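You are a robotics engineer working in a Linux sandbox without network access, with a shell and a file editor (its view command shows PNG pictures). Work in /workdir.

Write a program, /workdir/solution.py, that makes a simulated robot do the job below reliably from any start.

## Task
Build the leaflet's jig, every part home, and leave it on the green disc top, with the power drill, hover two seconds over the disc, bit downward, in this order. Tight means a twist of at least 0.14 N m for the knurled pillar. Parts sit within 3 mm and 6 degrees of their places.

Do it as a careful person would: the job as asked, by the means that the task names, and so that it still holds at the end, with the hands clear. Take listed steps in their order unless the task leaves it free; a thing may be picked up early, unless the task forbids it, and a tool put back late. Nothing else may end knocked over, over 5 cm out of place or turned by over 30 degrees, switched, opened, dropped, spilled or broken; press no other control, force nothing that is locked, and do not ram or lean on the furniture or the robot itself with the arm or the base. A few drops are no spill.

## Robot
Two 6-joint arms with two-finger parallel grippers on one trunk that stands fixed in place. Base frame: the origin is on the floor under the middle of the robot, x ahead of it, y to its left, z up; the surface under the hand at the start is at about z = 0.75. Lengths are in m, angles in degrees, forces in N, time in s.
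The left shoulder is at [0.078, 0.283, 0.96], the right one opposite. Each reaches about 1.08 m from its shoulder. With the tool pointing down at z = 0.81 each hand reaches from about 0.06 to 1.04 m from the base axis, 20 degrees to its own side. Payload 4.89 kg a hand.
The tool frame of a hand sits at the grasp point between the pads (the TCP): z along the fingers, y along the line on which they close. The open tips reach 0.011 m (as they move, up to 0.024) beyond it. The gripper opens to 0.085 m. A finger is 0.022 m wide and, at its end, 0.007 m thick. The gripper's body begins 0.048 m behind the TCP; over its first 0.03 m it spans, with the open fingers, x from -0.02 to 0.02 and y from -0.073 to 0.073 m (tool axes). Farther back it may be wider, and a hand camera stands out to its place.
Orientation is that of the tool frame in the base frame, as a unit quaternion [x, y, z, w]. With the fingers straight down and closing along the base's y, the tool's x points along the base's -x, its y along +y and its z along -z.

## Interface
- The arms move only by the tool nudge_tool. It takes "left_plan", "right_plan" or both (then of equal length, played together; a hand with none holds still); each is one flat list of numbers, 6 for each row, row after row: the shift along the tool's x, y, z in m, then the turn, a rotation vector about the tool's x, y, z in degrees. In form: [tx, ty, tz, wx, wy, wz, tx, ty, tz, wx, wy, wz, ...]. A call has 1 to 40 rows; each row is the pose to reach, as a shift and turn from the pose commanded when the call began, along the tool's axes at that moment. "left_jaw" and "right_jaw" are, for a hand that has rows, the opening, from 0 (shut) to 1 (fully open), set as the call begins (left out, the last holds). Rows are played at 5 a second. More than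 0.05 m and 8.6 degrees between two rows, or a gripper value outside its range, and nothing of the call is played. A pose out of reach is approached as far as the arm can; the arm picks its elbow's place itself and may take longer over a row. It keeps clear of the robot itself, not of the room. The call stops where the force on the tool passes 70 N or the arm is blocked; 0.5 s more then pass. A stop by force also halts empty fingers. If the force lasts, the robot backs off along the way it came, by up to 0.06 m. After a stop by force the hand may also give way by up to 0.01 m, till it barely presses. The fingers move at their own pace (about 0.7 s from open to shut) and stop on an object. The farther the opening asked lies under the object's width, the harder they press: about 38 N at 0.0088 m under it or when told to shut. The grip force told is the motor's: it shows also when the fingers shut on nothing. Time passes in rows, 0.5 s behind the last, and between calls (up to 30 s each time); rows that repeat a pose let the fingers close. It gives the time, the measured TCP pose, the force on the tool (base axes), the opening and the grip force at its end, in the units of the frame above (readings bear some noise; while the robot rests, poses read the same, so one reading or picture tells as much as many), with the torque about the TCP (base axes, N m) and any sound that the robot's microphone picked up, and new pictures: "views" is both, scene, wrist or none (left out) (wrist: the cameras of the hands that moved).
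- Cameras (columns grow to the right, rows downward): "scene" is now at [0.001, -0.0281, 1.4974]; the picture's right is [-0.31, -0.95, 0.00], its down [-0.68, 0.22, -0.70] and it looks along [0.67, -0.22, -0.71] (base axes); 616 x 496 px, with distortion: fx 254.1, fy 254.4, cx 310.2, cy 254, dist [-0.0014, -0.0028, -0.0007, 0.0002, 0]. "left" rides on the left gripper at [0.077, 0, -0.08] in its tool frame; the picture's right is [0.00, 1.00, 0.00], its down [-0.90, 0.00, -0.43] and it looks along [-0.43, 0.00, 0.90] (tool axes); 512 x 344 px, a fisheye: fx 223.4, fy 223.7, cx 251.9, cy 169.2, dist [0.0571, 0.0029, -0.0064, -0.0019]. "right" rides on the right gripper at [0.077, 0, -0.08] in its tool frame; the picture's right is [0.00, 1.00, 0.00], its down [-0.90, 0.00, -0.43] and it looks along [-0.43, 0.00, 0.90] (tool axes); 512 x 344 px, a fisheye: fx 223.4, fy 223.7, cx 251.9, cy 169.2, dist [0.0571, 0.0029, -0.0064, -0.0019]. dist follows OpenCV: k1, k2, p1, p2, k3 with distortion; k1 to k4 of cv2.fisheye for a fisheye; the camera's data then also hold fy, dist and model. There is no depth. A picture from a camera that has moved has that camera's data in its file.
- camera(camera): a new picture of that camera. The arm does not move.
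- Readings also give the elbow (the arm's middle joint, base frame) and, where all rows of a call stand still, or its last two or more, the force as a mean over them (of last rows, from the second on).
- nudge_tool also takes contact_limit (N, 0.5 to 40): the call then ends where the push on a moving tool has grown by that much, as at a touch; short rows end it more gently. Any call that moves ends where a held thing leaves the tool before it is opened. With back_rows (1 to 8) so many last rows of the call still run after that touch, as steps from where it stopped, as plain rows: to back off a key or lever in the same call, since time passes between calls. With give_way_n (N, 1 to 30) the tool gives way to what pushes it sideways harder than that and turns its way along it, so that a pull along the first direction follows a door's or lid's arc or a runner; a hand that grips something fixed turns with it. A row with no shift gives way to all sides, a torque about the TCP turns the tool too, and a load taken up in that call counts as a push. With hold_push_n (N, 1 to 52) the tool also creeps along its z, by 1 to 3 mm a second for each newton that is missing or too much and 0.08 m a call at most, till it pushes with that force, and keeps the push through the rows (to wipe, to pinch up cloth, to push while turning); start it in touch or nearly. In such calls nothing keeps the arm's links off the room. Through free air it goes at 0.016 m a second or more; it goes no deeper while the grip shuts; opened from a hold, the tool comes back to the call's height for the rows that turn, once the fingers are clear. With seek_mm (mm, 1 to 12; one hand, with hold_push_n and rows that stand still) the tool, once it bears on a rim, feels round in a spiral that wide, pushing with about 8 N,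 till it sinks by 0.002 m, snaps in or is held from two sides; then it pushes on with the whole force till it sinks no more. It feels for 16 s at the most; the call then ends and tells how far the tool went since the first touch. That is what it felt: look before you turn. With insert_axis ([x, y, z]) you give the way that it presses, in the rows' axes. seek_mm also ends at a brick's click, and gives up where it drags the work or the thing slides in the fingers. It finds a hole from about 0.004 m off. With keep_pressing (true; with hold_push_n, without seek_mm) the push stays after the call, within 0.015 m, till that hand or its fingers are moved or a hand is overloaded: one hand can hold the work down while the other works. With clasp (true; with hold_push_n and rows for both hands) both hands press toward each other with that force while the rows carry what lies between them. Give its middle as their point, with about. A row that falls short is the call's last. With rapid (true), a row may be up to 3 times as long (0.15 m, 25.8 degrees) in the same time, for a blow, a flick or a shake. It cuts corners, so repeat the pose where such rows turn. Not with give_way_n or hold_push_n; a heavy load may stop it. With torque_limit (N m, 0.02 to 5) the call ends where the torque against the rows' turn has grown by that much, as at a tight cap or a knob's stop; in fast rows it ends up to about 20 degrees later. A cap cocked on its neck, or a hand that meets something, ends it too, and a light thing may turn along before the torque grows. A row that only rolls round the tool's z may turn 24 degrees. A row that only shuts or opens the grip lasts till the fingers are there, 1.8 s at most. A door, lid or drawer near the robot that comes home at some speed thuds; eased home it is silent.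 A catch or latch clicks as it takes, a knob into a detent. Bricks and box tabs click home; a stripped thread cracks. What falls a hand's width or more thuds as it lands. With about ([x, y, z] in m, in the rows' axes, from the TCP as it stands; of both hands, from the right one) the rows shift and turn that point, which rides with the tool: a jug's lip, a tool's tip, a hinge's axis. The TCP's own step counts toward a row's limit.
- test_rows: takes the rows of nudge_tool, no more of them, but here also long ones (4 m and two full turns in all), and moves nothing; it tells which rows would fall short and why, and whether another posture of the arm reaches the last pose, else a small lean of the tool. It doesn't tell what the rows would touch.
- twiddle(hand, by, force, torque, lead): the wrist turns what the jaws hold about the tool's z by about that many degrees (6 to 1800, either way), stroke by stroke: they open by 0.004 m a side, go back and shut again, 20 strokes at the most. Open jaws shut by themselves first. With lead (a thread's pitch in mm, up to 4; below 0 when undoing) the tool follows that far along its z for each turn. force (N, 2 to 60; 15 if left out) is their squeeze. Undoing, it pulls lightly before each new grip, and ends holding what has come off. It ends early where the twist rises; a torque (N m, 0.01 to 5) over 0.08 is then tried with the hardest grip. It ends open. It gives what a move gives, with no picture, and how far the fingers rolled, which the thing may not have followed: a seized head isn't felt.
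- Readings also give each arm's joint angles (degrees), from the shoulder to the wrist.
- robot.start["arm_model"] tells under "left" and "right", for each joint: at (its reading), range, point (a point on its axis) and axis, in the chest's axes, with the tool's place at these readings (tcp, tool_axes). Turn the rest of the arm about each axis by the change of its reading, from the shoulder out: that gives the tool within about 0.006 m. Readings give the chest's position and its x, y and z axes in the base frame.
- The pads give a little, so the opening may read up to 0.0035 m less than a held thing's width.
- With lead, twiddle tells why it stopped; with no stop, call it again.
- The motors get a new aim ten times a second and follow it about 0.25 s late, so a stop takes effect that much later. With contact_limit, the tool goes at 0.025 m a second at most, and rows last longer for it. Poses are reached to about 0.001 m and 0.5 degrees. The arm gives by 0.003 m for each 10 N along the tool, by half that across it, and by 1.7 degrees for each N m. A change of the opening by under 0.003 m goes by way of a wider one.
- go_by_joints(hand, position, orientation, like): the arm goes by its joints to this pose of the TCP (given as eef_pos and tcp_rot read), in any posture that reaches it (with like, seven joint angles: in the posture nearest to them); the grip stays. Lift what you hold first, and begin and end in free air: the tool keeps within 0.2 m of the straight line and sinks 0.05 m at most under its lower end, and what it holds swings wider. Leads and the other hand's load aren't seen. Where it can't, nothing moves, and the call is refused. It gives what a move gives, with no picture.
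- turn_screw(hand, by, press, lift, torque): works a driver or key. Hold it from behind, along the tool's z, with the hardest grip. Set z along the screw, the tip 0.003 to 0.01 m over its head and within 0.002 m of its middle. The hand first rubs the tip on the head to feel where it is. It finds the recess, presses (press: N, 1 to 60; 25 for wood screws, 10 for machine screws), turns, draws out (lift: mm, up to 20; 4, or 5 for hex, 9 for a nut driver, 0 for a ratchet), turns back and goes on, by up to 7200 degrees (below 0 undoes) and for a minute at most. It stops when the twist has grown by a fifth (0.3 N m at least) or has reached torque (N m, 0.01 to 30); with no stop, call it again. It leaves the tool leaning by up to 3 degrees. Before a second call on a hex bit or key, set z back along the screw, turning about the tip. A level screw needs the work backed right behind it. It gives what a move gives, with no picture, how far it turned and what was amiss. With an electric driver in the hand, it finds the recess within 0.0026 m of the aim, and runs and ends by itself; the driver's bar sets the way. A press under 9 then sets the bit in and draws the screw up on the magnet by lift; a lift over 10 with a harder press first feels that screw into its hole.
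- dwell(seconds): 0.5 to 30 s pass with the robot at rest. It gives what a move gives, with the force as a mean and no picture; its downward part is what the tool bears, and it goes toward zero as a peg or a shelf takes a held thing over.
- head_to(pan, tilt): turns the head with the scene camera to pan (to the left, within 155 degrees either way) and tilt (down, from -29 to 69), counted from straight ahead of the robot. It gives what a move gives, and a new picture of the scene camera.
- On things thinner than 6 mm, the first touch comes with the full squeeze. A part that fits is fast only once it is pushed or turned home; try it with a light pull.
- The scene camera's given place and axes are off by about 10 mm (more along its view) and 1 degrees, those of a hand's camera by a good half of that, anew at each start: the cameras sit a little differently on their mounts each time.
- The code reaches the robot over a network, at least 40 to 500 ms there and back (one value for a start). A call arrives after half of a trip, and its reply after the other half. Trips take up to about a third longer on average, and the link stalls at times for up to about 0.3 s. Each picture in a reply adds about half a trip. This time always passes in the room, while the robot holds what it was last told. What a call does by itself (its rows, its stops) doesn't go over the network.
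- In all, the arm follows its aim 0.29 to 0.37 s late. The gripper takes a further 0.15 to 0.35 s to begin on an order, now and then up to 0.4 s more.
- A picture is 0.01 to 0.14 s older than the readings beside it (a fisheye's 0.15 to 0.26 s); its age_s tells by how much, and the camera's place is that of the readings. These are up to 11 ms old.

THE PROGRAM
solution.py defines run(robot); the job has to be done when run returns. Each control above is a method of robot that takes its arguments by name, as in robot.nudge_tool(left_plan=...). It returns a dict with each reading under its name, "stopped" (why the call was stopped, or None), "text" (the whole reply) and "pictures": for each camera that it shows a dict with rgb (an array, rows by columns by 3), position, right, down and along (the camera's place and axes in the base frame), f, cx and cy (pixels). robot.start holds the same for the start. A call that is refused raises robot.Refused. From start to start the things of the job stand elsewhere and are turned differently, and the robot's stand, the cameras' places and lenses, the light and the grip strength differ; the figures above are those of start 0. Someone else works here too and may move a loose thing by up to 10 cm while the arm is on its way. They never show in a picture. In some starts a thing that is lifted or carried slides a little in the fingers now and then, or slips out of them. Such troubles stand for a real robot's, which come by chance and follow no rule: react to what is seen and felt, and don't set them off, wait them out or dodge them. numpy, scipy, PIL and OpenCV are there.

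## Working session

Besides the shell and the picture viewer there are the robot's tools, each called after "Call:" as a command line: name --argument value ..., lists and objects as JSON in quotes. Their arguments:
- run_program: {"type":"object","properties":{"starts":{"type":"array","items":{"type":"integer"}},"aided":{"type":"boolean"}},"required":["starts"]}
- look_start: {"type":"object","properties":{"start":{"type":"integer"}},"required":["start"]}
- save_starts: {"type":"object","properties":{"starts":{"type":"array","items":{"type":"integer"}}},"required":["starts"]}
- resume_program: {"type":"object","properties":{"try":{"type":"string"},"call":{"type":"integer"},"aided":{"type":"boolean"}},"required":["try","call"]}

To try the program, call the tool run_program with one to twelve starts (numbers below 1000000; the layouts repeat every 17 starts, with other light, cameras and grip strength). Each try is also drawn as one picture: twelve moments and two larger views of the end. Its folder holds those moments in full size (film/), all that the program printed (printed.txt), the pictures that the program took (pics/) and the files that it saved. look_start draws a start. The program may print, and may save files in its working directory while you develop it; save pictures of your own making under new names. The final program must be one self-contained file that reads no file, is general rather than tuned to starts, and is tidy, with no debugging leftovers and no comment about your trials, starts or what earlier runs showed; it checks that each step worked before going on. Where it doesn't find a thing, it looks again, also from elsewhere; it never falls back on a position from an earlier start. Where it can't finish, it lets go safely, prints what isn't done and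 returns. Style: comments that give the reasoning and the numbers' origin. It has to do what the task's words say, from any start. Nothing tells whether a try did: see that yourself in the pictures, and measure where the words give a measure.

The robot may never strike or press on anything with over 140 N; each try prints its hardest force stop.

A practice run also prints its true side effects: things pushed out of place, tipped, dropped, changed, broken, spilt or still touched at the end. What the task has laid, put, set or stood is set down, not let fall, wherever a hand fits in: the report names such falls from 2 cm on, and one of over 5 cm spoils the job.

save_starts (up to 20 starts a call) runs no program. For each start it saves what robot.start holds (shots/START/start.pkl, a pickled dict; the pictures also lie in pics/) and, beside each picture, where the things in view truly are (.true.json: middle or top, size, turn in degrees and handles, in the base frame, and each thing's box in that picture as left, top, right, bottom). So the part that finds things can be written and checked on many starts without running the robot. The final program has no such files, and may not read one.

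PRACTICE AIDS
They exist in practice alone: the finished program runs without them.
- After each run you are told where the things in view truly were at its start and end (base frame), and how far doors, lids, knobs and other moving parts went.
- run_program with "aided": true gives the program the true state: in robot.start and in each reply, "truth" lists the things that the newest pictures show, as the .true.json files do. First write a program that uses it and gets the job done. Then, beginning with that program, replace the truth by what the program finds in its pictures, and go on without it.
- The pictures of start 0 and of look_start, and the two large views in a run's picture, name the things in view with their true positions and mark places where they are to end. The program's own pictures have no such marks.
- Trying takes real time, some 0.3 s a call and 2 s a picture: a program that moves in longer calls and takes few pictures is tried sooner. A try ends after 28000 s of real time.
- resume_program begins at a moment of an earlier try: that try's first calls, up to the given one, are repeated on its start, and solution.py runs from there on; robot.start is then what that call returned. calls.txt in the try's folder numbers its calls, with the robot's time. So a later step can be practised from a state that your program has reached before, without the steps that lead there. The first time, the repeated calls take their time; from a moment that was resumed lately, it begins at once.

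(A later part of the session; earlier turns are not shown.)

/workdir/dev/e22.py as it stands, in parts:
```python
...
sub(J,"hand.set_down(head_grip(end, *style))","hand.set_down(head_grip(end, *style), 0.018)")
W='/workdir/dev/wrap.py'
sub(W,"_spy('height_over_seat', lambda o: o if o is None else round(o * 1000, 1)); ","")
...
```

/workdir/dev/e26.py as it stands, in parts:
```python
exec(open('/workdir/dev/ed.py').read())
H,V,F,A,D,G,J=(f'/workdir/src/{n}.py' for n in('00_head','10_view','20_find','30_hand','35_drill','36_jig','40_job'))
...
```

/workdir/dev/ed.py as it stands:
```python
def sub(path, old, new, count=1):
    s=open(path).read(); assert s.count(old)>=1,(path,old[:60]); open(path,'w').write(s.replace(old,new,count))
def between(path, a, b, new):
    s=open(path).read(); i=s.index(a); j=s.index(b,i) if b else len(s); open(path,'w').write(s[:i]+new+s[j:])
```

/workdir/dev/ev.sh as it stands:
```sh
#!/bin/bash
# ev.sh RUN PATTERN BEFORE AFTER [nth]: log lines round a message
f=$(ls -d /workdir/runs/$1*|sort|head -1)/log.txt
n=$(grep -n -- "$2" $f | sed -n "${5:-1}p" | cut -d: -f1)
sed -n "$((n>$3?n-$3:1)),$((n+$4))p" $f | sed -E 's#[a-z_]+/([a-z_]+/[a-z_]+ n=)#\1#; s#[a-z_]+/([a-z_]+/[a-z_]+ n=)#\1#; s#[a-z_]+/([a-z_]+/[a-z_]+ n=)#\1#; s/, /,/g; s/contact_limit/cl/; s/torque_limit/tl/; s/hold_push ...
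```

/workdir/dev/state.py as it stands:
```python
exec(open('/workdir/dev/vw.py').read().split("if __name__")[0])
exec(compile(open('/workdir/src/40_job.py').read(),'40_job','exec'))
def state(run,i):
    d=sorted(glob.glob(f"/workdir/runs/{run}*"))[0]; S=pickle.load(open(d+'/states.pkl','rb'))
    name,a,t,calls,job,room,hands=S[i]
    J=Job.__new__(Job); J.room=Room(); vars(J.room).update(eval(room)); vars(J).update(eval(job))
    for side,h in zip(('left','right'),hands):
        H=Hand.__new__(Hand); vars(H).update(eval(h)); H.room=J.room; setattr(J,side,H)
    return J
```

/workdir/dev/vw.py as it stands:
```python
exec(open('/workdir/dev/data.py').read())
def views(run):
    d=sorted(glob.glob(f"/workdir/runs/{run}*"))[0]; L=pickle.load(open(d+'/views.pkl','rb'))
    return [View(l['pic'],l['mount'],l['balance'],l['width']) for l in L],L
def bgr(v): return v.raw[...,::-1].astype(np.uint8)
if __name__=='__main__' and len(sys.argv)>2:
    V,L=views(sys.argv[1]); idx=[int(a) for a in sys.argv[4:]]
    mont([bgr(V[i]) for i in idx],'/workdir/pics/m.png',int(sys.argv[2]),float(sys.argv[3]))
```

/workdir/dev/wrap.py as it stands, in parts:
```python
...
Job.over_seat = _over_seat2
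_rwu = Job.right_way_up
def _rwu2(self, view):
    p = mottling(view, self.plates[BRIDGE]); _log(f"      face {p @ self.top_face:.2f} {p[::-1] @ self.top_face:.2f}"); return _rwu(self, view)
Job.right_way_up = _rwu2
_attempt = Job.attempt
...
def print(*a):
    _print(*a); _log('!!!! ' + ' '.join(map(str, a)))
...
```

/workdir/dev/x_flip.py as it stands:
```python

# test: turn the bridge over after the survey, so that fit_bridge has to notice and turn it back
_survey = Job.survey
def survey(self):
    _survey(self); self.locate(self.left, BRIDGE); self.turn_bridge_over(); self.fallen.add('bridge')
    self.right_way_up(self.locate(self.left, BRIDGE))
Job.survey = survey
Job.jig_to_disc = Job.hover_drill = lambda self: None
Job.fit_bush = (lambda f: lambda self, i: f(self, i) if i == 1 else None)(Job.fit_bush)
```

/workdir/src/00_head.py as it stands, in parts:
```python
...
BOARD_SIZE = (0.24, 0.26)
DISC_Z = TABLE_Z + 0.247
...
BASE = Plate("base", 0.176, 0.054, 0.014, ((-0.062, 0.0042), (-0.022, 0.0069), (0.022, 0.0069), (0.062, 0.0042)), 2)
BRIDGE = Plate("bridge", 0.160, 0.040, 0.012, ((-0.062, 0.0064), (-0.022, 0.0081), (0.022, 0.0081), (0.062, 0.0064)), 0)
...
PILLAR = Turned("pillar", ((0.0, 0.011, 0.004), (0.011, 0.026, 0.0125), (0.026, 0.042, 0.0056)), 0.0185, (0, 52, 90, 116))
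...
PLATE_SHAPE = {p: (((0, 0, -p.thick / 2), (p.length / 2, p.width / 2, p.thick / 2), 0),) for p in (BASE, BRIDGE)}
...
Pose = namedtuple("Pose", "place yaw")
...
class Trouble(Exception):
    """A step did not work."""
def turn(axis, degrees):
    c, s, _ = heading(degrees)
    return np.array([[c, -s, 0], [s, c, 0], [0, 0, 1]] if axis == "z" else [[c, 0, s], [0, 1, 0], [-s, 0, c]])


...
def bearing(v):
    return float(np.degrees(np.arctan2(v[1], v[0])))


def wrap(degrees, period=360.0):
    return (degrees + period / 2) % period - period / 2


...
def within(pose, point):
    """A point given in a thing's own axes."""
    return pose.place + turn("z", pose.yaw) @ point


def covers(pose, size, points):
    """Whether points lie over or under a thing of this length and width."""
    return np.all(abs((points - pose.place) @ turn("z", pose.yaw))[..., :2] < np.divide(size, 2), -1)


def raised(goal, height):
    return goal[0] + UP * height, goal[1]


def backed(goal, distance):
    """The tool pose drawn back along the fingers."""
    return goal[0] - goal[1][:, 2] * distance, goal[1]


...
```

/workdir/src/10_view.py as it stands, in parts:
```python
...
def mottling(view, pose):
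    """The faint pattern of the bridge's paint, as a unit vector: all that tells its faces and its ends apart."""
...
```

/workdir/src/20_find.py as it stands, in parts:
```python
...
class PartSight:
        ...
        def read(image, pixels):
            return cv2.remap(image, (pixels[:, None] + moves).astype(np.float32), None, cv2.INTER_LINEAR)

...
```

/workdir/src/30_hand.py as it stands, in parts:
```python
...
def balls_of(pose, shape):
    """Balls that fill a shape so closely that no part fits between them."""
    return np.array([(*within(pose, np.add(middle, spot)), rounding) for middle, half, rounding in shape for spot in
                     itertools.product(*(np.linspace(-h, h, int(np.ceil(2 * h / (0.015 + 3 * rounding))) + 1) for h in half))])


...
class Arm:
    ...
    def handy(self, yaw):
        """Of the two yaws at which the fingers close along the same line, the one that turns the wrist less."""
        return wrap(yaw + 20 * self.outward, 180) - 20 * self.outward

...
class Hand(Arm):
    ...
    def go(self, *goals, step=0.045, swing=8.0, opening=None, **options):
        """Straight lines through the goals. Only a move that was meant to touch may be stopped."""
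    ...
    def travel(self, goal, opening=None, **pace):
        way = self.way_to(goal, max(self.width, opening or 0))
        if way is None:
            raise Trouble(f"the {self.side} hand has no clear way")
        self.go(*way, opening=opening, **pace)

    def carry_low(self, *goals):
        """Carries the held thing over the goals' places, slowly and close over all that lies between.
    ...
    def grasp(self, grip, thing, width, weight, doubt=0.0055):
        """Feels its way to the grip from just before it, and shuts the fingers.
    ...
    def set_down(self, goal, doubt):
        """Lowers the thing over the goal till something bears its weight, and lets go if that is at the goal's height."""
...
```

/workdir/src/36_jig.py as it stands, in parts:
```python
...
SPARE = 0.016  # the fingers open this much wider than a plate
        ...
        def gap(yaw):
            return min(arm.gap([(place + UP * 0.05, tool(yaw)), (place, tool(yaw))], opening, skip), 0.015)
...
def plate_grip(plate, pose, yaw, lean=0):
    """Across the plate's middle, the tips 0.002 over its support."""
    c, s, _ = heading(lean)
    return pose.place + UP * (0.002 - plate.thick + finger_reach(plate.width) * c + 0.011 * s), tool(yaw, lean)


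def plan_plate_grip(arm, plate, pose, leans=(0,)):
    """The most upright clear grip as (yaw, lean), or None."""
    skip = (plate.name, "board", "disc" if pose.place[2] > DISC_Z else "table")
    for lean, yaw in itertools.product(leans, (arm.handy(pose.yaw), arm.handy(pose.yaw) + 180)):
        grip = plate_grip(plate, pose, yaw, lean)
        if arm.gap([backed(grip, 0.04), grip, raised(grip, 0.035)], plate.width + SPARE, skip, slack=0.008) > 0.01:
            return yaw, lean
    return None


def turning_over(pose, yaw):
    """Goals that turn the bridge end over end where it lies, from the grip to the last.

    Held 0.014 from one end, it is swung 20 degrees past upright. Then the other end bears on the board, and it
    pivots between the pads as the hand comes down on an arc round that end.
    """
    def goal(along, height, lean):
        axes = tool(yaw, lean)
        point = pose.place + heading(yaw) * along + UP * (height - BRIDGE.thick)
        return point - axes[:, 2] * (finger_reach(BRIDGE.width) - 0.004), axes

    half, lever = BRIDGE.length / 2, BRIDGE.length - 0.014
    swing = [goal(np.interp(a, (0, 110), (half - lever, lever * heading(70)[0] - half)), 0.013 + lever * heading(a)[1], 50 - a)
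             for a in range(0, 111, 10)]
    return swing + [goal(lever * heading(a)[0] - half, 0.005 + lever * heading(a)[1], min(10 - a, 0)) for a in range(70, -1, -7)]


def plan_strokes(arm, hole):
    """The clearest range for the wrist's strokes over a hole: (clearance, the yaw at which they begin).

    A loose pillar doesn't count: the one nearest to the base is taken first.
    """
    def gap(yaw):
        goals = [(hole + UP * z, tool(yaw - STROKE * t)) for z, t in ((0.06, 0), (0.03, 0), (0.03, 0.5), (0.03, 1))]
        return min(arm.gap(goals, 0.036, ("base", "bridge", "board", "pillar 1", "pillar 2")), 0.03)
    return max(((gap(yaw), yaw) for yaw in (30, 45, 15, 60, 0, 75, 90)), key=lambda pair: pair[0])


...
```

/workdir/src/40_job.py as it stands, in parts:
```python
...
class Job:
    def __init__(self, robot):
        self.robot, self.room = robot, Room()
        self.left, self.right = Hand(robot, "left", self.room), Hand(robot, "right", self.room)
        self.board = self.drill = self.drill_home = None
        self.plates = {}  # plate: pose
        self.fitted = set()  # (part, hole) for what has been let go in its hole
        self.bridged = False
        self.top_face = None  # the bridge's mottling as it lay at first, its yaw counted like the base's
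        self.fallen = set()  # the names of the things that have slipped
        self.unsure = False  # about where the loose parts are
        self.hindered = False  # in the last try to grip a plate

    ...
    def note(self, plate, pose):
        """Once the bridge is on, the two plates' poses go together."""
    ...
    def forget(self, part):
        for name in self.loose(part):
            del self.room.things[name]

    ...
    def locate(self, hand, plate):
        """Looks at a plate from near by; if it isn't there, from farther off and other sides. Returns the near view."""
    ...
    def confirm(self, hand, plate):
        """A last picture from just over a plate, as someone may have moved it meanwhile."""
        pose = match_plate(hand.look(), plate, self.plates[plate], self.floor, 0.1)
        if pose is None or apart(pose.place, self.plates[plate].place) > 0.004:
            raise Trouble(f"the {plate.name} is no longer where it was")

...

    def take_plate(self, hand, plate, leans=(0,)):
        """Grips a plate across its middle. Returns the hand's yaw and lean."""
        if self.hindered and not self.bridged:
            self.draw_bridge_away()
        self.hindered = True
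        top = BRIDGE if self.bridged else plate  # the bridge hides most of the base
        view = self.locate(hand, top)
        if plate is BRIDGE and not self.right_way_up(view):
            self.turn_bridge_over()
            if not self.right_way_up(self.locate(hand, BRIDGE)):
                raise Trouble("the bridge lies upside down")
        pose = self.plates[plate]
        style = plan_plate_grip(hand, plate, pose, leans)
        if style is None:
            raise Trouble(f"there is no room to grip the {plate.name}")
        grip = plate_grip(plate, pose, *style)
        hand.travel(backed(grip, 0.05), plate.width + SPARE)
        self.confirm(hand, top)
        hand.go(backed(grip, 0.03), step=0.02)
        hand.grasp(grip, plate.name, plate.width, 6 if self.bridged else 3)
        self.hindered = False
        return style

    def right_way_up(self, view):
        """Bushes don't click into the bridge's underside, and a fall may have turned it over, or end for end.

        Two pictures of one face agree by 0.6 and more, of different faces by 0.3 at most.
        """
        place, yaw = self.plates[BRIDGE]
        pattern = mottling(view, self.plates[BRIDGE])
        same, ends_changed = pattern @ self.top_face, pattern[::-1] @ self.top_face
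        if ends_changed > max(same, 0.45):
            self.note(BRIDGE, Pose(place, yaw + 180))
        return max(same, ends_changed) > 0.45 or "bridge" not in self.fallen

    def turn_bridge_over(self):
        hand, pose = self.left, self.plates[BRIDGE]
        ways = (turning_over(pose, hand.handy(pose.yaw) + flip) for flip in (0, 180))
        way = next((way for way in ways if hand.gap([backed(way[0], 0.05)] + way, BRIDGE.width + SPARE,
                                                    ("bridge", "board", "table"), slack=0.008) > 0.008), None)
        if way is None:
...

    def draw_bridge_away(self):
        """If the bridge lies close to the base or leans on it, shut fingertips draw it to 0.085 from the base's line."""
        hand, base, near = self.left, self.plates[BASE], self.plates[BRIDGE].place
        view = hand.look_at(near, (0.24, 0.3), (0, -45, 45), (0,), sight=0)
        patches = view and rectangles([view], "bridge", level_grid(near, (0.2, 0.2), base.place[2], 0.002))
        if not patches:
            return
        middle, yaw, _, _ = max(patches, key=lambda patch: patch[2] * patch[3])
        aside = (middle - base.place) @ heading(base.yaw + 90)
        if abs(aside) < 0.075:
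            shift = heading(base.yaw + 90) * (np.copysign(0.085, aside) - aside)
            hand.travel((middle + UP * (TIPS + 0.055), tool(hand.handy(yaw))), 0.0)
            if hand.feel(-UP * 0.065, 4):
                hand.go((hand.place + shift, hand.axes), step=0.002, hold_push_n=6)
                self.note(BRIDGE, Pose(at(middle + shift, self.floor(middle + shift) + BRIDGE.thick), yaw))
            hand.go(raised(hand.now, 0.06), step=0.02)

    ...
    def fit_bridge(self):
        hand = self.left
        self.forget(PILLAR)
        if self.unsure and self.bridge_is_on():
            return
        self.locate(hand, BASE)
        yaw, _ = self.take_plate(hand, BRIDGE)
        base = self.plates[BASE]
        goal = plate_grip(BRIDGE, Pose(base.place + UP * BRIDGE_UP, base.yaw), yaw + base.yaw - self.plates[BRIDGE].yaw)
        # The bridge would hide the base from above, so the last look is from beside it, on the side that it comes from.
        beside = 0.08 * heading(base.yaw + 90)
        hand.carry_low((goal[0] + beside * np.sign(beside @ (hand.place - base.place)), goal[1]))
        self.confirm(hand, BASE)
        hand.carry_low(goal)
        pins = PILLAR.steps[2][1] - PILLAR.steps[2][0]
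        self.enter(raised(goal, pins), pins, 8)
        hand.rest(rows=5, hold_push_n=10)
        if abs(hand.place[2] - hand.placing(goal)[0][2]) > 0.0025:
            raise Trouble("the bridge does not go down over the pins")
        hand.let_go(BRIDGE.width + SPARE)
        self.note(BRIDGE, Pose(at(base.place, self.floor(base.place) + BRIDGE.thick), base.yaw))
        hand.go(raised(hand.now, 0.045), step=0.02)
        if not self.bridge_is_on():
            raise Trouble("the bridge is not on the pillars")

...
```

```bash
cd /workdir && cat > dev/q11.py <<'EOF'
exec(open('/workdir/dev/state.py').read())
for run in ('022_start14','022_start13','022_start16','021_start5','021_start38','022_start15','022_start34','022_start35'):
    J=state(run,3); h=J.left; p=J.plates[BRIDGE]; b=J.plates[BASE]
    print(run,'bridge in board',np.round((p.place-J.board.place)@turn('z',J.board.yaw),3),round(p.yaw),'base',np.round((b.place-J.board.place)@turn('z',J.board.yaw),3),round(b.yaw),'board',np.round(J.board.place,2),round(J.board.yaw), list(J.room.things))
    allskip=('bridge','board','table')
    for flip in (0,180):
        way=turning_over(p,h.handy(p.yaw)+flip); w=[backed(way[0],0.05)]+way
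        out={}
        for only in [n for n in J.room.things if n not in allskip]+['none']:
            skip=allskip+tuple(n for n in J.room.things if n!=only)
            out[only]=round(h.gap(w,0.056,skip,slack=0.008),3)
        print('   ',flip,out)
EOF
OMP_NUM_THREADS=1 python3 dev/q11.py
```

```text
022_start14 bridge in board [-0.007  0.004  0.012] -93 base [0.057 0.002 0.014] -103 board [0.74 0.26 0.77] 0 ['base', 'bridge', 'board', 'drill', 'bush 1', 'bush 2']
    0 {'base': -0.009, 'drill': 0.007, 'bush 1': 0.007, 'bush 2': 0.007, 'none': 0.007}
    180 {'base': -0.046, 'drill': -0.046, 'bush 1': -0.046, 'bush 2': -0.046, 'none': -0.046}
022_start13 bridge in board [-0.008 -0.001  0.012] -90 base [0.068 0.046 0.014] -93 board [0.69 0.31 0.77] 0 ['bridge', 'board', 'drill', 'base', 'bush 1', 'bush 2']
    0 {'drill': 0.031, 'base': 0.008, 'bush 1': 0.061, 'bush 2': 0.061, 'none': 0.061}
    180 {'drill': -0.007, 'base': -0.007, 'bush 1': -0.007, 'bush 2': -0.007, 'none': -0.007}
022_start16 bridge in board [-0.009 -0.001  0.012] -90 base [ 0.071 -0.     0.014] -94 board [0.64 0.26 0.77] 0 ['base', 'bridge', 'board', 'drill', 'bush 1', 'bush 2']
    0 {'base': 0.011, 'drill': 0.074, 'bush 1': 0.074, 'bush 2': 0.074, 'none': 0.074}
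    180 {'base': 0.005, 'drill': 0.005, 'bush 1': 0.005, 'bush 2': 0.005, 'none': 0.005}
021_start5 bridge in board [-0.01   0.001  0.012] -90 base [0.075 0.043 0.014] -89 board [0.79 0.21 0.77] 0 ['bridge', 'board', 'drill', 'bush 1', 'bush 2', 'base']
    0 {'drill': -0.001, 'bush 1': 0.02, 'bush 2': 0.02, 'base': 0.013, 'none': 0.02}
    180 {'drill': -0.007, 'bush 1': 0.01, 'bush 2': 0.01, 'base': 0.01, 'none': 0.01}
021_start38 bridge in board [-0.008  0.001  0.012] -90 base [0.066 0.044 0.014] -94 board [0.74 0.11 0.77] 0 ['bridge', 'board', 'drill', 'base', 'bush 1', 'bush 2']
    0 {'drill': -0.013, 'base': -0.01, 'bush 1': -0.01, 'bush 2': -0.01, 'none': -0.01}
    180 {'drill': -1.0, 'base': -1.0, 'bush 1': -1.0, 'bush 2': -1.0, 'none': -1.0}
022_start15 bridge in board [-0.007  0.001  0.012] -90 base [0.074 0.001 0.014] -90 board [0.69 0.21 0.77] 0 ['base', 'bridge', 'board', 'drill', 'bush 1', 'bush 2']
    0 {'base': 0.014, 'drill': 0.056, 'bush 1': 0.056, 'bush 2': 0.056, 'none': 0.056}
    180 {'base': -0.043, 'drill': -0.043, 'bush 1': -0.043, 'bush 2': -0.043, 'none': -0.043}
022_start34 bridge in board [-0.008  0.001  0.012] -90 base [0.058 0.06  0.014] -95 board [0.64 0.26 0.77] 0 ['bridge', 'board', 'drill', 'base', 'bush 1', 'bush 2']
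    0 {'drill': -0.027, 'base': -0.024, 'bush 1': -0.024, 'bush 2': -0.024, 'none': -0.024}
    180 {'drill': -0.021, 'base': -0.004, 'bush 1': -0.004, 'bush 2': -0.004, 'none': -0.004}
022_start35 bridge in board [-0.008  0.001  0.012] -90 base [0.072 0.002 0.014] -94 board [0.74 0.26 0.77] 0 ['base', 'bridge', 'board', 'drill', 'bush 1', 'bush 2']
    0 {'base': 0.012, 'drill': 0.034, 'bush 1': 0.027, 'bush 2': 0.034, 'none': 0.034}
    180 {'base': -0.039, 'drill': -0.039, 'bush 1': -0.039, 'bush 2': -0.039, 'none': -0.039}
```

```bash
cd /workdir && ls runs | tr '\n' ' ' && cat > dev/q11.py <<'EOF'
exec(open('/workdir/dev/state.py').read())
import os,sys
seen=set()
for d in sorted(glob.glob('/workdir/runs/0*'),reverse=True):
    run=os.path.basename(d); n=int(run.split('start')[1].split('_')[0])%17
    if n in seen or not os.path.exists(d+'/states.pkl'): continue
    try:
        J=state(run,3)
    except Exception as e: continue
    seen.add(n); h=J.left
    res=[]
    for x,y,off in itertools.product((-0.08,-0.06),(0.04,0,-0.04),(0,25,-25)):
        p=Pose(within(J.board,(x,y,BRIDGE.thick)),J.board.yaw-90+off)
        if not all(covers(J.board,BOARD_SIZE,within(p,(s*0.075,0,0))) for s in (1,-1)): continue
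        for flip in (0,180):
            way=turning_over(p,h.handy(p.yaw)+flip); w=[backed(way[0],0.05)]+way
            res.append((round(h.gap(w,0.056,('bridge','board','table'),slack=0.008),3),x,y,off,flip))
    print(n,run,sorted(res,reverse=True)[:4],flush=True)
EOF
OMP_NUM_THREADS=1 python3 dev/q11.py
```

```text
002_start1 003_start0 004_start1 005_start6 006_start1 007_start1 008_start17 008_start19 008_start20 008_start22 008_start23 008_start25 009_start1 010_start1 011_start1 012_start0 012_start1 012_start6 013_start2 013_start3 013_start4 013_start5 013_start6 013_start7 014_start7 015_start2 016_start10 016_start11 016_start8 016_start9 017_start0 017_start1 017_start4 017_start5 018_start0 018_start1 018_start4 018_start5 019_start24 019_start25 019_start31 019_start36 019_start38 019_start5 020_start25 020_start31 020_start38 020_start5 021_start12 021_start31 021_start38 021_start5 022_start13 022_start14 022_start15 022_start16 022_start34 022_start35 022_start41 022_start42 8 022_start42 [(0.067, -0.08, 0.04, 0, 0), (0.066, -0.08, -0.04, 25, 0), (0.065, -0.08, -0.04, 0, 0), (0.064, -0.08, 0, 0, 0)]
7 022_start41 [(0.069, -0.08, 0.04, 0, 0), (0.065, -0.08, 0, 0, 0), (0.05, -0.06, 0.04, 0, 0), (0.049, -0.08, -0.04, 0, 0)]
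1 022_start35 [(0.047, -0.08, 0.04, 0, 0), (0.042, -0.06, 0.04, 0, 0), (0.036, -0.06, 0.04, 25, 0), (0.035, -0.08, 0.04, -25, 180)]
0 022_start34 [(0.037, -0.08, 0.04, 0, 0), (0.029, -0.06, 0.04, 0, 0), (0.029, -0.08, 0.04, -25, 0), (0.028, -0.08, 0.04, 0, 180)]
16 022_start16 [(0.075, -0.08, 0.04, 0, 0), (0.072, -0.08, 0, 0, 0), (0.061, -0.08, -0.04, 0, 0), (0.056, -0.06, 0.04, 0, 0)]
15 022_start15 [(0.061, -0.08, 0, 0, 0), (0.06, -0.06, 0, 0, 0), (0.057, -0.08, 0.04, 25, 0), (0.055, -0.06, 0.04, 0, 0)]
14 022_start14 [(0.032, -0.06, 0.04, -25, 180), (0.029, -0.08, 0.04, 25, 0), (0.025, -0.08, 0.04, -25, 180), (0.022, -0.06, 0.04, 25, 0)]
13 022_start13 [(0.065, -0.08, -0.04, 0, 0), (0.054, -0.06, 0, 0, 0), (0.052, -0.06, -0.04, 0, 0), (0.051, -0.06, 0.04, 0, 0)]
5 021_start5 [(0.055, -0.08, -0.04, 0, 0), (0.05, -0.08, 0.04, 25, 0), (0.046, -0.08, 0, 25, 0), (0.045, -0.06, 0.04, 0, 0)]
4 021_start38 [(0.044, -0.06, 0.04, 0, 0), (0.03, -0.08, 0.04, 0, 0), (0.025, -0.08, 0.04, 25, 0), (0.02, -0.06, -0.04, -25, 0)]
12 021_start12 [(0.049, -0.08, -0.04, 0, 0), (0.044, -0.06, -0.04, 0, 0), (0.037, -0.08, -0.04, -25, 0), (0.036, -0.06, -0.04, -25, 0)]
2 019_start36 [(0.017, -0.08, 0.04, 0, 0), (0.017, -0.08, -0.04, 0, 180), (0.015, -0.06, -0.04, -25, 0), (0.014, -0.06, 0.04, 25, 0)]
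6 013_start6 [(0.039, -0.08, 0.04, 0, 0), (0.038, -0.08, 0.04, 25, 0), (0.038, -0.08, 0.04, -25, 180), (0.033, -0.06, 0.04, 0, 0)]
3 013_start3 [(0.016, -0.08, 0, -25, 0), (0.013, -0.08, 0, 0, 0), (0.013, -0.08, 0, -25, 180), (0.012, -0.08, 0.04, 0, 0)]
```

```bash
cd /workdir && cat > dev/e27.py <<'EOF'
exec(open('/workdir/dev/ed.py').read())
J='/workdir/src/40_job.py'; G='/workdir/src/36_jig.py'
between(G,'def plan_plate_grip','def turning_over','''def plan_plate_grip(arm, plate, pose, leans=(0,), turned=0.0):
    """The most upright clear grip as (yaw, lean), or None; if it can be, handy once the plate is `turned`."""
    skip = (plate.name, "board", "disc" if pose.place[2] > DISC_Z else "table")
    handy = arm.handy(pose.yaw + turned) - turned
    for lean, yaw in itertools.product(leans, (handy, handy + 180)):
        grip = plate_grip(plate, pose, yaw, lean)
        if arm.gap([backed(grip, 0.04), grip, raised(grip, 0.035)], plate.width + SPARE, skip, slack=0.008) > 0.01:
            return yaw, lean
    return None


''')
sub(G,'def plan_strokes','''def plan_turning(arm, board):
    """The roomiest place on the board's front strip for that: (clearance, the bridge's pose, the goals)."""
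    plans = []
    for x, y, off, flip in itertools.product((-0.08, -0.06), (0.04, 0, -0.04), (0, 20, -20), (0, 180)):
        pose = Pose(within(board, (x, y, BRIDGE.thick)), arm.handy(board.yaw - 90 + off))
        way = turning_over(pose, pose.yaw + flip)
        gap = min(arm.gap([backed(way[0], 0.05)] + way, BRIDGE.width + SPARE, ("board", "table"), np.zeros((0, 4)), 0.008),
                  arm.room.gap(balls_of(pose, PLATE_SHAPE[BRIDGE]), ("board", "table")))
        plans.append((gap, pose, way))
    return max(plans, key=lambda plan: min(plan[0], 0.03))


def plan_strokes''')
between(J,'    def take_plate','    def draw_bridge_away','''    def take_plate(self, hand, plate, leans=(0,)):
        """Grips a plate across its middle. Returns the hand's yaw and lean."""
        if self.hindered and not self.bridged:
            self.draw_bridge_away()
        self.hindered = True
        top = BRIDGE if self.bridged else plate  # the bridge hides most of the base
        view = self.locate(hand, top)
        if plate is BRIDGE:
            self.note_face(view)
        pose = self.plates[plate]
        style = plan_plate_grip(hand, plate, pose, leans, (self.plates[BASE].yaw - pose.yaw) * (not self.face_down))
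        if style is None:
            raise Trouble(f"there is no room to grip the {plate.name}")
        grip = plate_grip(plate, pose, *style)
        hand.travel(backed(grip, 0.05), plate.width + SPARE)
        self.confirm(hand, top)
        hand.go(backed(grip, 0.03), step=0.02)
        hand.grasp(grip, plate.name, plate.width, 6 if self.bridged else 3)
        self.hindered = False
        return style

    def note_face(self, view):
        """Bushes don't click into the bridge's underside, and a fall may have turned it over, or end for end.

        Two pictures of one face agree by 0.6 and more, of different faces by 0.3 at most.
        """
        place, yaw = self.plates[BRIDGE]
        pattern = mottling(view, self.plates[BRIDGE])
        same, ends_changed = pattern @ self.top_face, pattern[::-1] @ self.top_face
        if ends_changed > max(same, 0.45):
            self.note(BRIDGE, Pose(place, yaw + 180))
        self.face_down = max(same, ends_changed) < 0.45 and "bridge" in self.fallen

    def turn_bridge_over(self, yaw):
        """Lays the held bridge down where there is room, and turns it over there. `yaw` is the hand's."""
        hand = self.left
        gap, pose, way = plan_turning(hand, self.board)
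        if gap < 0.006:
            raise Trouble("there is no room to turn the bridge over")
        goal = plate_grip(BRIDGE, pose, yaw + wrap(pose.yaw - yaw, 180))
        hand.carry_low(goal)
        hand.set_down(goal, 0.012)
        self.note(BRIDGE, pose)
        hand.go(raised(hand.now, 0.05), step=0.02)
        hand.travel(backed(way[0], 0.05))
        hand.grasp(way[0], "bridge", BRIDGE.width, 4)
        if hand.go(*way[1:-1], step=0.01, swing=4.0, contact_limit=15):
            raise Trouble("the bridge does not pivot")
        hand.set_down(way[-1], 0.012)
        self.note(BRIDGE, pose)
        hand.go(raised(hand.now, 0.05), step=0.02)

''')
sub(J,'''        yaw, _ = self.take_plate(hand, BRIDGE)
''','''        yaw, _ = self.take_plate(hand, BRIDGE)
        if self.face_down:
            self.turn_bridge_over(yaw)
            raise Trouble("the bridge lay face down")
''')
sub(J,'''        self.fallen = set()''','''        self.face_down = False
        self.fallen = set()''')
W='/workdir/dev/wrap.py'
sub(W,'_rwu = Job.right_way_up','_rwu = Job.note_face'); sub(W,'Job.right_way_up = _rwu2','Job.note_face = _rwu2')
open('/workdir/dev/x_flip.py','w').write('''
# test: turn the bridge over after the pillars, so that fit_bridge has to notice and turn it back
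_fb = Job.fit_bridge
def fit_bridge(self):
    if 'bridge' not in self.fallen:
        self.forget(PILLAR); self.locate(self.left, BASE)
        yaw, _ = self.take_plate(self.left, BRIDGE); self.fallen.add('bridge'); self.turn_bridge_over(yaw)
        if _TURN:
            self.take_plate(self.left, BRIDGE); h = self.left; p = self.plates[BRIDGE]
            g = plate_grip(BRIDGE, p, bearing(h.axes[:, 1]) - 90 + 180); h.go(raised(h.now, 0.06)); h.go(raised(g, 0.06)); h.go(raised(g, 0.01)); h.set_down(g, 0.012); self.note(BRIDGE, p); h.go(raised(h.now, 0.05))
    _fb(self)
_TURN = True
Job.fit_bridge = fit_bridge
Job.jig_to_disc = Job.hover_drill = lambda self: None
''')
EOF
python3 dev/e27.py && ./build.sh dev dev/x_flip.py
```

```text
1957 solution.py
```

Call:
run_program --starts '[37,40,48]' --aided true

```text
start 37: the program ran to its end; ended at 2086 s after 1216 calls; force stops 0; side effects: none; picture: runs/023_start37/film.png
truly, at the start (base frame, m): green disc top top [0.754, -0.404, 0.997], turned 2.0 degrees; jig base middle [0.765, 0.26, 0.777], turned -90.0 degrees; jig bridge middle [0.682, 0.26, 0.776], turned -90.0 degrees; knurled pillar middle [0.526, 0.236, 0.771], turned -79.0 degrees; drill bush middle [0.605, 0.225, 0.77], turned 0.0 degrees; knurled pillar middle [0.505, 0.09, 0.771], turned 124.0 degrees; drill bush middle [0.516, 0.313, 0.762], turned 115.0 degrees; power drill middle [0.851, 0.038, 0.888], turned 151.0 degrees; round green disc middle [0.755, -0.404, 0.888], turned 2.0 degrees
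truly, at the end (base frame, m): green disc top top [0.754, -0.404, 0.997], turned 2.0 degrees; jig base middle [0.731, 0.269, 0.777], turned -125.0 degrees; jig bridge middle [0.662, 0.271, 0.776], turned -115.0 degrees; knurled pillar middle [0.766, 0.319, 0.794], turned -77.0 degrees; drill bush middle [0.605, 0.226, 0.77], turned -3.0 degrees; knurled pillar middle [0.505, 0.09, 0.771], turned 124.0 degrees; drill bush middle [0.516, 0.313, 0.762], turned 115.0 degrees; power drill middle [0.851, 0.038, 0.888], turned 151.0 degrees; round green disc middle [0.755, -0.404, 0.888], turned 2.0 degrees
truly, parts that move: drill chuck turns from 0 (shut) to 360 (open) degrees: 0 at the start, 0 to 0 on the way, 0 at the end; drill torque collar turns from 0 (shut) to 240 (open) degrees: 240 at the start, 240 to 240 on the way, 240 at the end; drill speed switch slides from 0 (shut) to 12 (open) mm: 0 at the start, 0 to 0 on the way, 0 at the end; drill trigger slides from 0 (shut) to 9 (open) mm: -0 at the start, -0 to -0 on the way, -0 at the end; battery release button turns from 0 (shut) to 12 (open) degrees: -0 at the start, -0 to -0 on the way, -0 at the end; drill direction switch slides from -5 (shut) to 5 (open) mm: 5 at the start, 5 to 5 on the way, 5 at the end
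fit pillar: the pillar does not come tight
fit pillar: the pillar does not come tight
fit pillar: the pillar does not come tight
fit pillar: the pillar does not come tight
fit pillar: the pillar does not come tight
fit pillar: the pillar does not come tight
fit pillar: the pillar does not come tight
fit pillar: the pillar does not come tight
Not done: fit pillar, fit pillar, fit bridge, fit bush, fit bush, <lambda>, <lambda>

start 40: the program ran to its end; ended at 1904 s after 1203 calls; force stops 0; side effects: none; picture: runs/023_start40/film.png
truly, at the start (base frame, m): green disc top top [0.712, -0.388, 0.997], turned 0.0 degrees; jig base middle [0.715, 0.26, 0.777], turned -90.0 degrees; jig bridge middle [0.632, 0.26, 0.776], turned -90.0 degrees; knurled pillar middle [0.554, 0.035, 0.771], turned 152.0 degrees; drill bush middle [0.477, 0.119, 0.762], turned 41.0 degrees; knurled pillar middle [0.469, 0.288, 0.771], turned -160.0 degrees; drill bush middle [0.555, 0.165, 0.77], turned 0.0 degrees; power drill middle [0.806, 0.046, 0.888], turned 164.0 degrees; round green disc middle [0.713, -0.388, 0.888], turned 0.0 degrees; drill chuck middle [0.686, 0.081, 0.948], turned to 0.0 degrees (shut 0.0, open 360.0); drill torque collar middle [0.723, 0.071, 0.948], turned to 240.0 degrees (shut 0.0, open 240.0); drill speed switch middle [0.791, 0.05, 0.982], slid to 0.0 (shut 0.0, open 0.012)
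truly, at the end (base frame, m): green disc top top [0.712, -0.388, 0.997], turned 0.0 degrees; jig base middle [0.642, 0.302, 0.777], turned -162.0 degrees; jig bridge middle [0.584, 0.335, 0.776], turned -163.0 degrees; knurled pillar middle [0.554, 0.035, 0.771], turned 152.0 degrees; drill bush middle [0.477, 0.119, 0.762], turned 41.0 degrees; knurled pillar middle [0.701, 0.321, 0.794], turned 166.0 degrees; drill bush middle [0.555, 0.167, 0.77], turned -1.0 degrees; power drill middle [0.806, 0.046, 0.888], turned 164.0 degrees; round green disc middle [0.713, -0.388, 0.888], turned 0.0 degrees
truly, parts that move: drill chuck turns from 0 (shut) to 360 (open) degrees: 0 at the start, 0 to 0 on the way, 0 at the end; drill torque collar turns from 0 (shut) to 240 (open) degrees: 240 at the start, 240 to 240 on the way, 240 at the end; drill speed switch slides from 0 (shut) to 12 (open) mm: 0 at the start, 0 to 0 on the way, 0 at the end; drill trigger slides from 0 (shut) to 9 (open) mm: -0 at the start, -0 to -0 on the way, -0 at the end; battery release button turns from 0 (shut) to 12 (open) degrees: -0 at the start, -0 to -0 on the way, -0 at the end; drill direction switch slides from -5 (shut) to 5 (open) mm: 5 at the start, 5 to 5 on the way, 5 at the end
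fit pillar: the pillar does not come tight
fit pillar: the pillar does not come tight
fit pillar: the pillar does not come tight
fit pillar: the pillar does not come tight
fit pillar: the pillar does not come tight
fit pillar: the pillar does not come tight
fit pillar: the pillar does not come tight
fit pillar: the pillar does not come tight
Not done: fit pillar, fit pillar, fit bridge, fit bush, fit bush, <lambda>, <lambda>

start 48: the program ran to its end; ended at 1971 s after 1202 calls; force stops 0; side effects: none; picture: runs/023_start48/film.png
truly, at the start (base frame, m): green disc top top [0.831, -0.414, 0.997], turned 0.0 degrees; jig base middle [0.815, 0.26, 0.777], turned -90.0 degrees; jig bridge middle [0.732, 0.26, 0.776], turned -90.0 degrees; knurled pillar middle [0.655, 0.355, 0.78], turned 0.0 degrees; drill bush middle [0.573, 0.27, 0.762], turned 156.0 degrees; knurled pillar middle [0.655, 0.295, 0.78], turned 0.0 degrees; drill bush middle [0.581, 0.127, 0.762], turned 143.0 degrees; power drill middle [0.856, 0.017, 0.888], turned 147.0 degrees; round green disc middle [0.832, -0.414, 0.888], turned 0.0 degrees
truly, at the end (base frame, m): green disc top top [0.831, -0.414, 0.997], turned 0.0 degrees; jig base middle [0.752, 0.291, 0.777], turned -171.0 degrees; jig bridge middle [0.689, 0.33, 0.776], turned -170.0 degrees; knurled pillar middle [0.659, 0.357, 0.78], turned -1.0 degrees; drill bush middle [0.573, 0.27, 0.762], turned 156.0 degrees; knurled pillar middle [0.813, 0.3, 0.794], turned 14.0 degrees; drill bush middle [0.581, 0.127, 0.762], turned 143.0 degrees; power drill middle [0.856, 0.017, 0.888], turned 147.0 degrees; round green disc middle [0.832, -0.414, 0.888], turned 0.0 degrees
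truly, parts that move: drill chuck turns from 0 (shut) to 360 (open) degrees: 0 at the start, 0 to 0 on the way, 0 at the end; drill torque collar turns from 0 (shut) to 240 (open) degrees: 240 at the start, 240 to 240 on the way, 240 at the end; drill speed switch slides from 0 (shut) to 12 (open) mm: 0 at the start, 0 to 0 on the way, 0 at the end; drill trigger slides from 0 (shut) to 9 (open) mm: -0 at the start, -0 to -0 on the way, -0 at the end; battery release button turns from 0 (shut) to 12 (open) degrees: -0 at the start, -0 to -0 on the way, -0 at the end; drill direction switch slides from -5 (shut) to 5 (open) mm: 5 at the start, 5 to 5 on the way, 5 at the end
fit pillar: the pillar does not come tight
fit pillar: the pillar does not come tight
fit pillar: the pillar does not come tight
fit pillar: the pillar does not come tight
fit pillar: the pillar does not come tight
fit pillar: the pillar does not come tight
fit pillar: the pillar does not come tight
fit pillar: the pillar does not come tight
Not done: fit pillar, fit pillar, fit bridge, fit bush, fit bush, <lambda>, <lambda>
```

```bash
cd /workdir && W=200 dev/ev.sh 023_start37 "torque against" 8 34 1 | cut -c1-210; echo; grep -n "stopped" runs/023_start37/log.txt | head -5 | cut -c1-400
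```

```text
==== survey () t=0.0
spot_disc [0.752,-0.402,0.997] 0.33 
4.5 r travel/go n=11  p=[0.6891,-0.3794,1.2242] yaw=-19.8 lean=0.2 F=[-0.4,0.1,0.0] T=[-0.03,-0.01,0.01] w=0.0848 g=0.1 
view 0
TRUE jig base [0.765,0.26,0.777] yaw -90.0 tilt 0
TRUE jig bridge [0.682,0.26,0.776] yaw -90.0 tilt 0
TRUE knurled pillar [0.526,0.236,0.771] yaw -79.0 tilt 0
TRUE drill bush [0.605,0.225,0.77] yaw 0.0 tilt 0
TRUE knurled pillar [0.505,0.09,0.771] yaw 124.0 tilt 0
TRUE drill bush [0.516,0.313,0.762] yaw 115.0 tilt 0
TRUE power drill [0.851,0.038,0.888] yaw 151.0 tilt 180
7.1 r travel/go n=7  p=[0.6892,-0.4247,1.2252] yaw=20.0 lean=0.3 F=[0.1,0.1,0.4] T=[0.01,0.02,0.02] w=0.0848 g=0.2 
view 1
spot_disc [0.772,-0.406,0.997] 0.36 
11.1 r travel/go n=8  p=[0.4199,-0.5194,1.2002] yaw=-0.1 lean=0.2 F=[-0.6,-0.4,-0.1] T=[0.0,0.02,0.01] w=0.0848 g=0.0 
14.3 l travel/go n=11  p=[0.6521,0.3554,1.0675] yaw=0.0 lean=0.1 F=[0.1,0.7,-0.3] T=[0.0,0.02,-0.01] w=0.0852 g=0.1 
view 2
TRUE jig board [0.69,0.26,0.76] yaw -90.0 tilt 0
16.6 l travel/go n=5  p=[0.6515,0.1943,1.068] yaw=0.0 lean=0.0 F=[0.3,0.2,-0.3] T=[-0.02,0.03,-0.02] w=0.0852 g=0.0 
view 3
TRUE drill battery [0.836,0.047,0.776] yaw 151.0 tilt 180
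18.8 l travel/go n=5  p=[0.6505,0.0541,1.0677] yaw=0.0 lean=0.0 F=[-0.3,0.6,-0.1] T=[0.0,0.0,-0.02] w=0.0852 g=0.0 
view 4
21.1 l travel/go n=5  p=[0.7845,0.1222,1.1085] yaw=-10.1 lean=19.9 F=[0.2,0.1,-0.4] T=[-0.02,0.02,0.01] w=0.0852 g=0.0 
view 5
23.8 l travel/go n=7  p=[0.8396,0.2143,1.1078] yaw=-50.0 lean=19.9 F=[0.1,0.6,0.5] T=[0.0,0.04,0.02] w=0.0852 g=0.0 
view 6
fit_plates [('base','[0.7646,0.2574,0.784] 90.0'),('bridge','[0.6816,0.2572,0.782] 90.0')] [0.0037,0.0041,-0.0057,-0.0059,0.0059,-0.0054] share 0.62 
spot_board [0.6885,0.258,0.77] 0.0 
spot_drill [0.8515,0.0351,0.75] 150.2 
spot_parts [[0.523,0.235],[0.504,0.085],[0.51,0.363],[0.891,0.28]] 
spot_parts [[0.604,0.222],[0.516,0.31]] 
28.5 l travel/go n=7  p=[0.7357,0.215,0.8706] yaw=-85.1 lean=0.1 F=[-0.6,-0.8,0.0] T=[0.01,0.0,0.01] w=0.0852 g=0.1 
view 7

68:96.3 l fit_pillar/move_base/set_down/feel/go n=8 {'contact_limit': 3} p=[0.763, 0.2724, 0.791] yaw=-90.0 lean=0.2 F=[0.6, 0.5, -3.0] T=[-0.02, -0.03, -0.01] w=0.0538 g=26.2 ["stopped in row 5 (left hand): the force on the tool changed by as much as was asked; the commanded pose now lies on the row's line, as far along as the tool got"]
93:140.3 l fit_pillar/enter/feel/go n=9 {'contact_limit': 4} p=[0.764, 0.3353, 0.8201] yaw=29.9 lean=0.2 F=[0.8, 1.8, 0.1] T=[0.07, -0.02, 0.0] w=0.0247 g=22.8 ["stopped in row 7 (left hand): the force on the tool changed by as much as was asked; the commanded pose now lies on the row's line, as far along as the tool got"]
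94:143.9 l fit_pillar/enter/rest n=4 {'hold_push_n': 6, 'seek_mm': 4} p=[0.7623, 0.3356, 0.8146] yaw=29.9 lean=0.5 F=[-0.5, 1.5, 4.1] T=[0.02, 0.02, -0.01] w=0.0245 g=22.2 ['the left tool went since the first touch: [-0.0015, 0.0005, -0.0054]', 'stopped in row 4 (left hand): it sank and bears again, or is held from two sides; the commanded pose is now the measured one']
122:216.9 l fit_pillar/screw/stroke n=10 0.0{'torque_limit': 0.1} p=[0.7619, 0.3356, 0.81] yaw=-82.1 lean=0.2 F=[-0.9, -0.3, 0.6] T=[0.01, -0.02, -0.04] w=0.0245 g=27.4 ['stopped in row 10 (left hand): the torque grew by the amount asked; the commanded pose is now the measured one']
125:227.6 l fit_pillar/screw/stroke n=15 0.0{'torque_limit': 0.2} p=[0.7629, 0.3359, 0.8115] yaw=17.8 lean=0.3 F=[0.7, 1.0, 0.9] T=[0.01, -0.03, -0.13] w=0.0243 g=27.8 ['stopped in row 11 (left hand): the torque grew by the amount asked; the commanded pose is now the measured one']
```

```bash
cd /workdir && diff <(sed -n '/def stroke/,/def bridge_is_on/p' src_v20/40_job.py) <(sed -n '/def stroke/,/def bridge_is_on/p' src/40_job.py); cat dev/q5.py
```

```text
16a17
>             hand.go(grip, swing=8.5)
25,26c26,32
<             # 0.14 N m is asked for; the rest is for the sensor's noise. A weak grip slips just under the limit.
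<             if self.stroke(45, 0.0, 0.003, 2.5, torque_limit=0.2) or hand.twist > 0.17:
---
>             self.stroke(30, 0.0, 0.003, 2.5, torque_limit=0.2)
>             # 0.14 N m is asked for. One reading is good to 0.03, so four are taken while the twist is kept up.
>             twists = []
>             for shift in (0.001, 0, 0, 0):
>                 hand.play([(0, 0, shift, 0, 0, 1)])
>                 twists.append(hand.twist)
>             if np.mean(twists) > 0.17:
28c34
<             self.stroke(-45, 0.036, -0.003)
---
>             hand.rest(0.036)
import re,glob,numpy as np
for f in sorted(glob.glob('/workdir/runs/02[0-9]*/log.txt')):
    L=[l for l in open(f) if re.match(r'[0-9.]+ l ',l)]; out=[]
    for a,b in zip(L,L[1:]):
        if "'torque_limit': 0.2" in b:
            y=lambda l: float(re.search(r'yaw=(\S+)',l)[1]); T=eval(re.search(r'T=(\[.*?\])',b)[1]); z=eval(re.search(r'p=(\[.*?\])',b)[1])[2]
            out.append(f"{(y(a)-y(b))%360:.0f}{'*' if 'torque grew' in b else ''}/{-T[2]:.2f}/z{z*1000-784-24:.1f}")
    print(f.split('/')[-2],*out)
```

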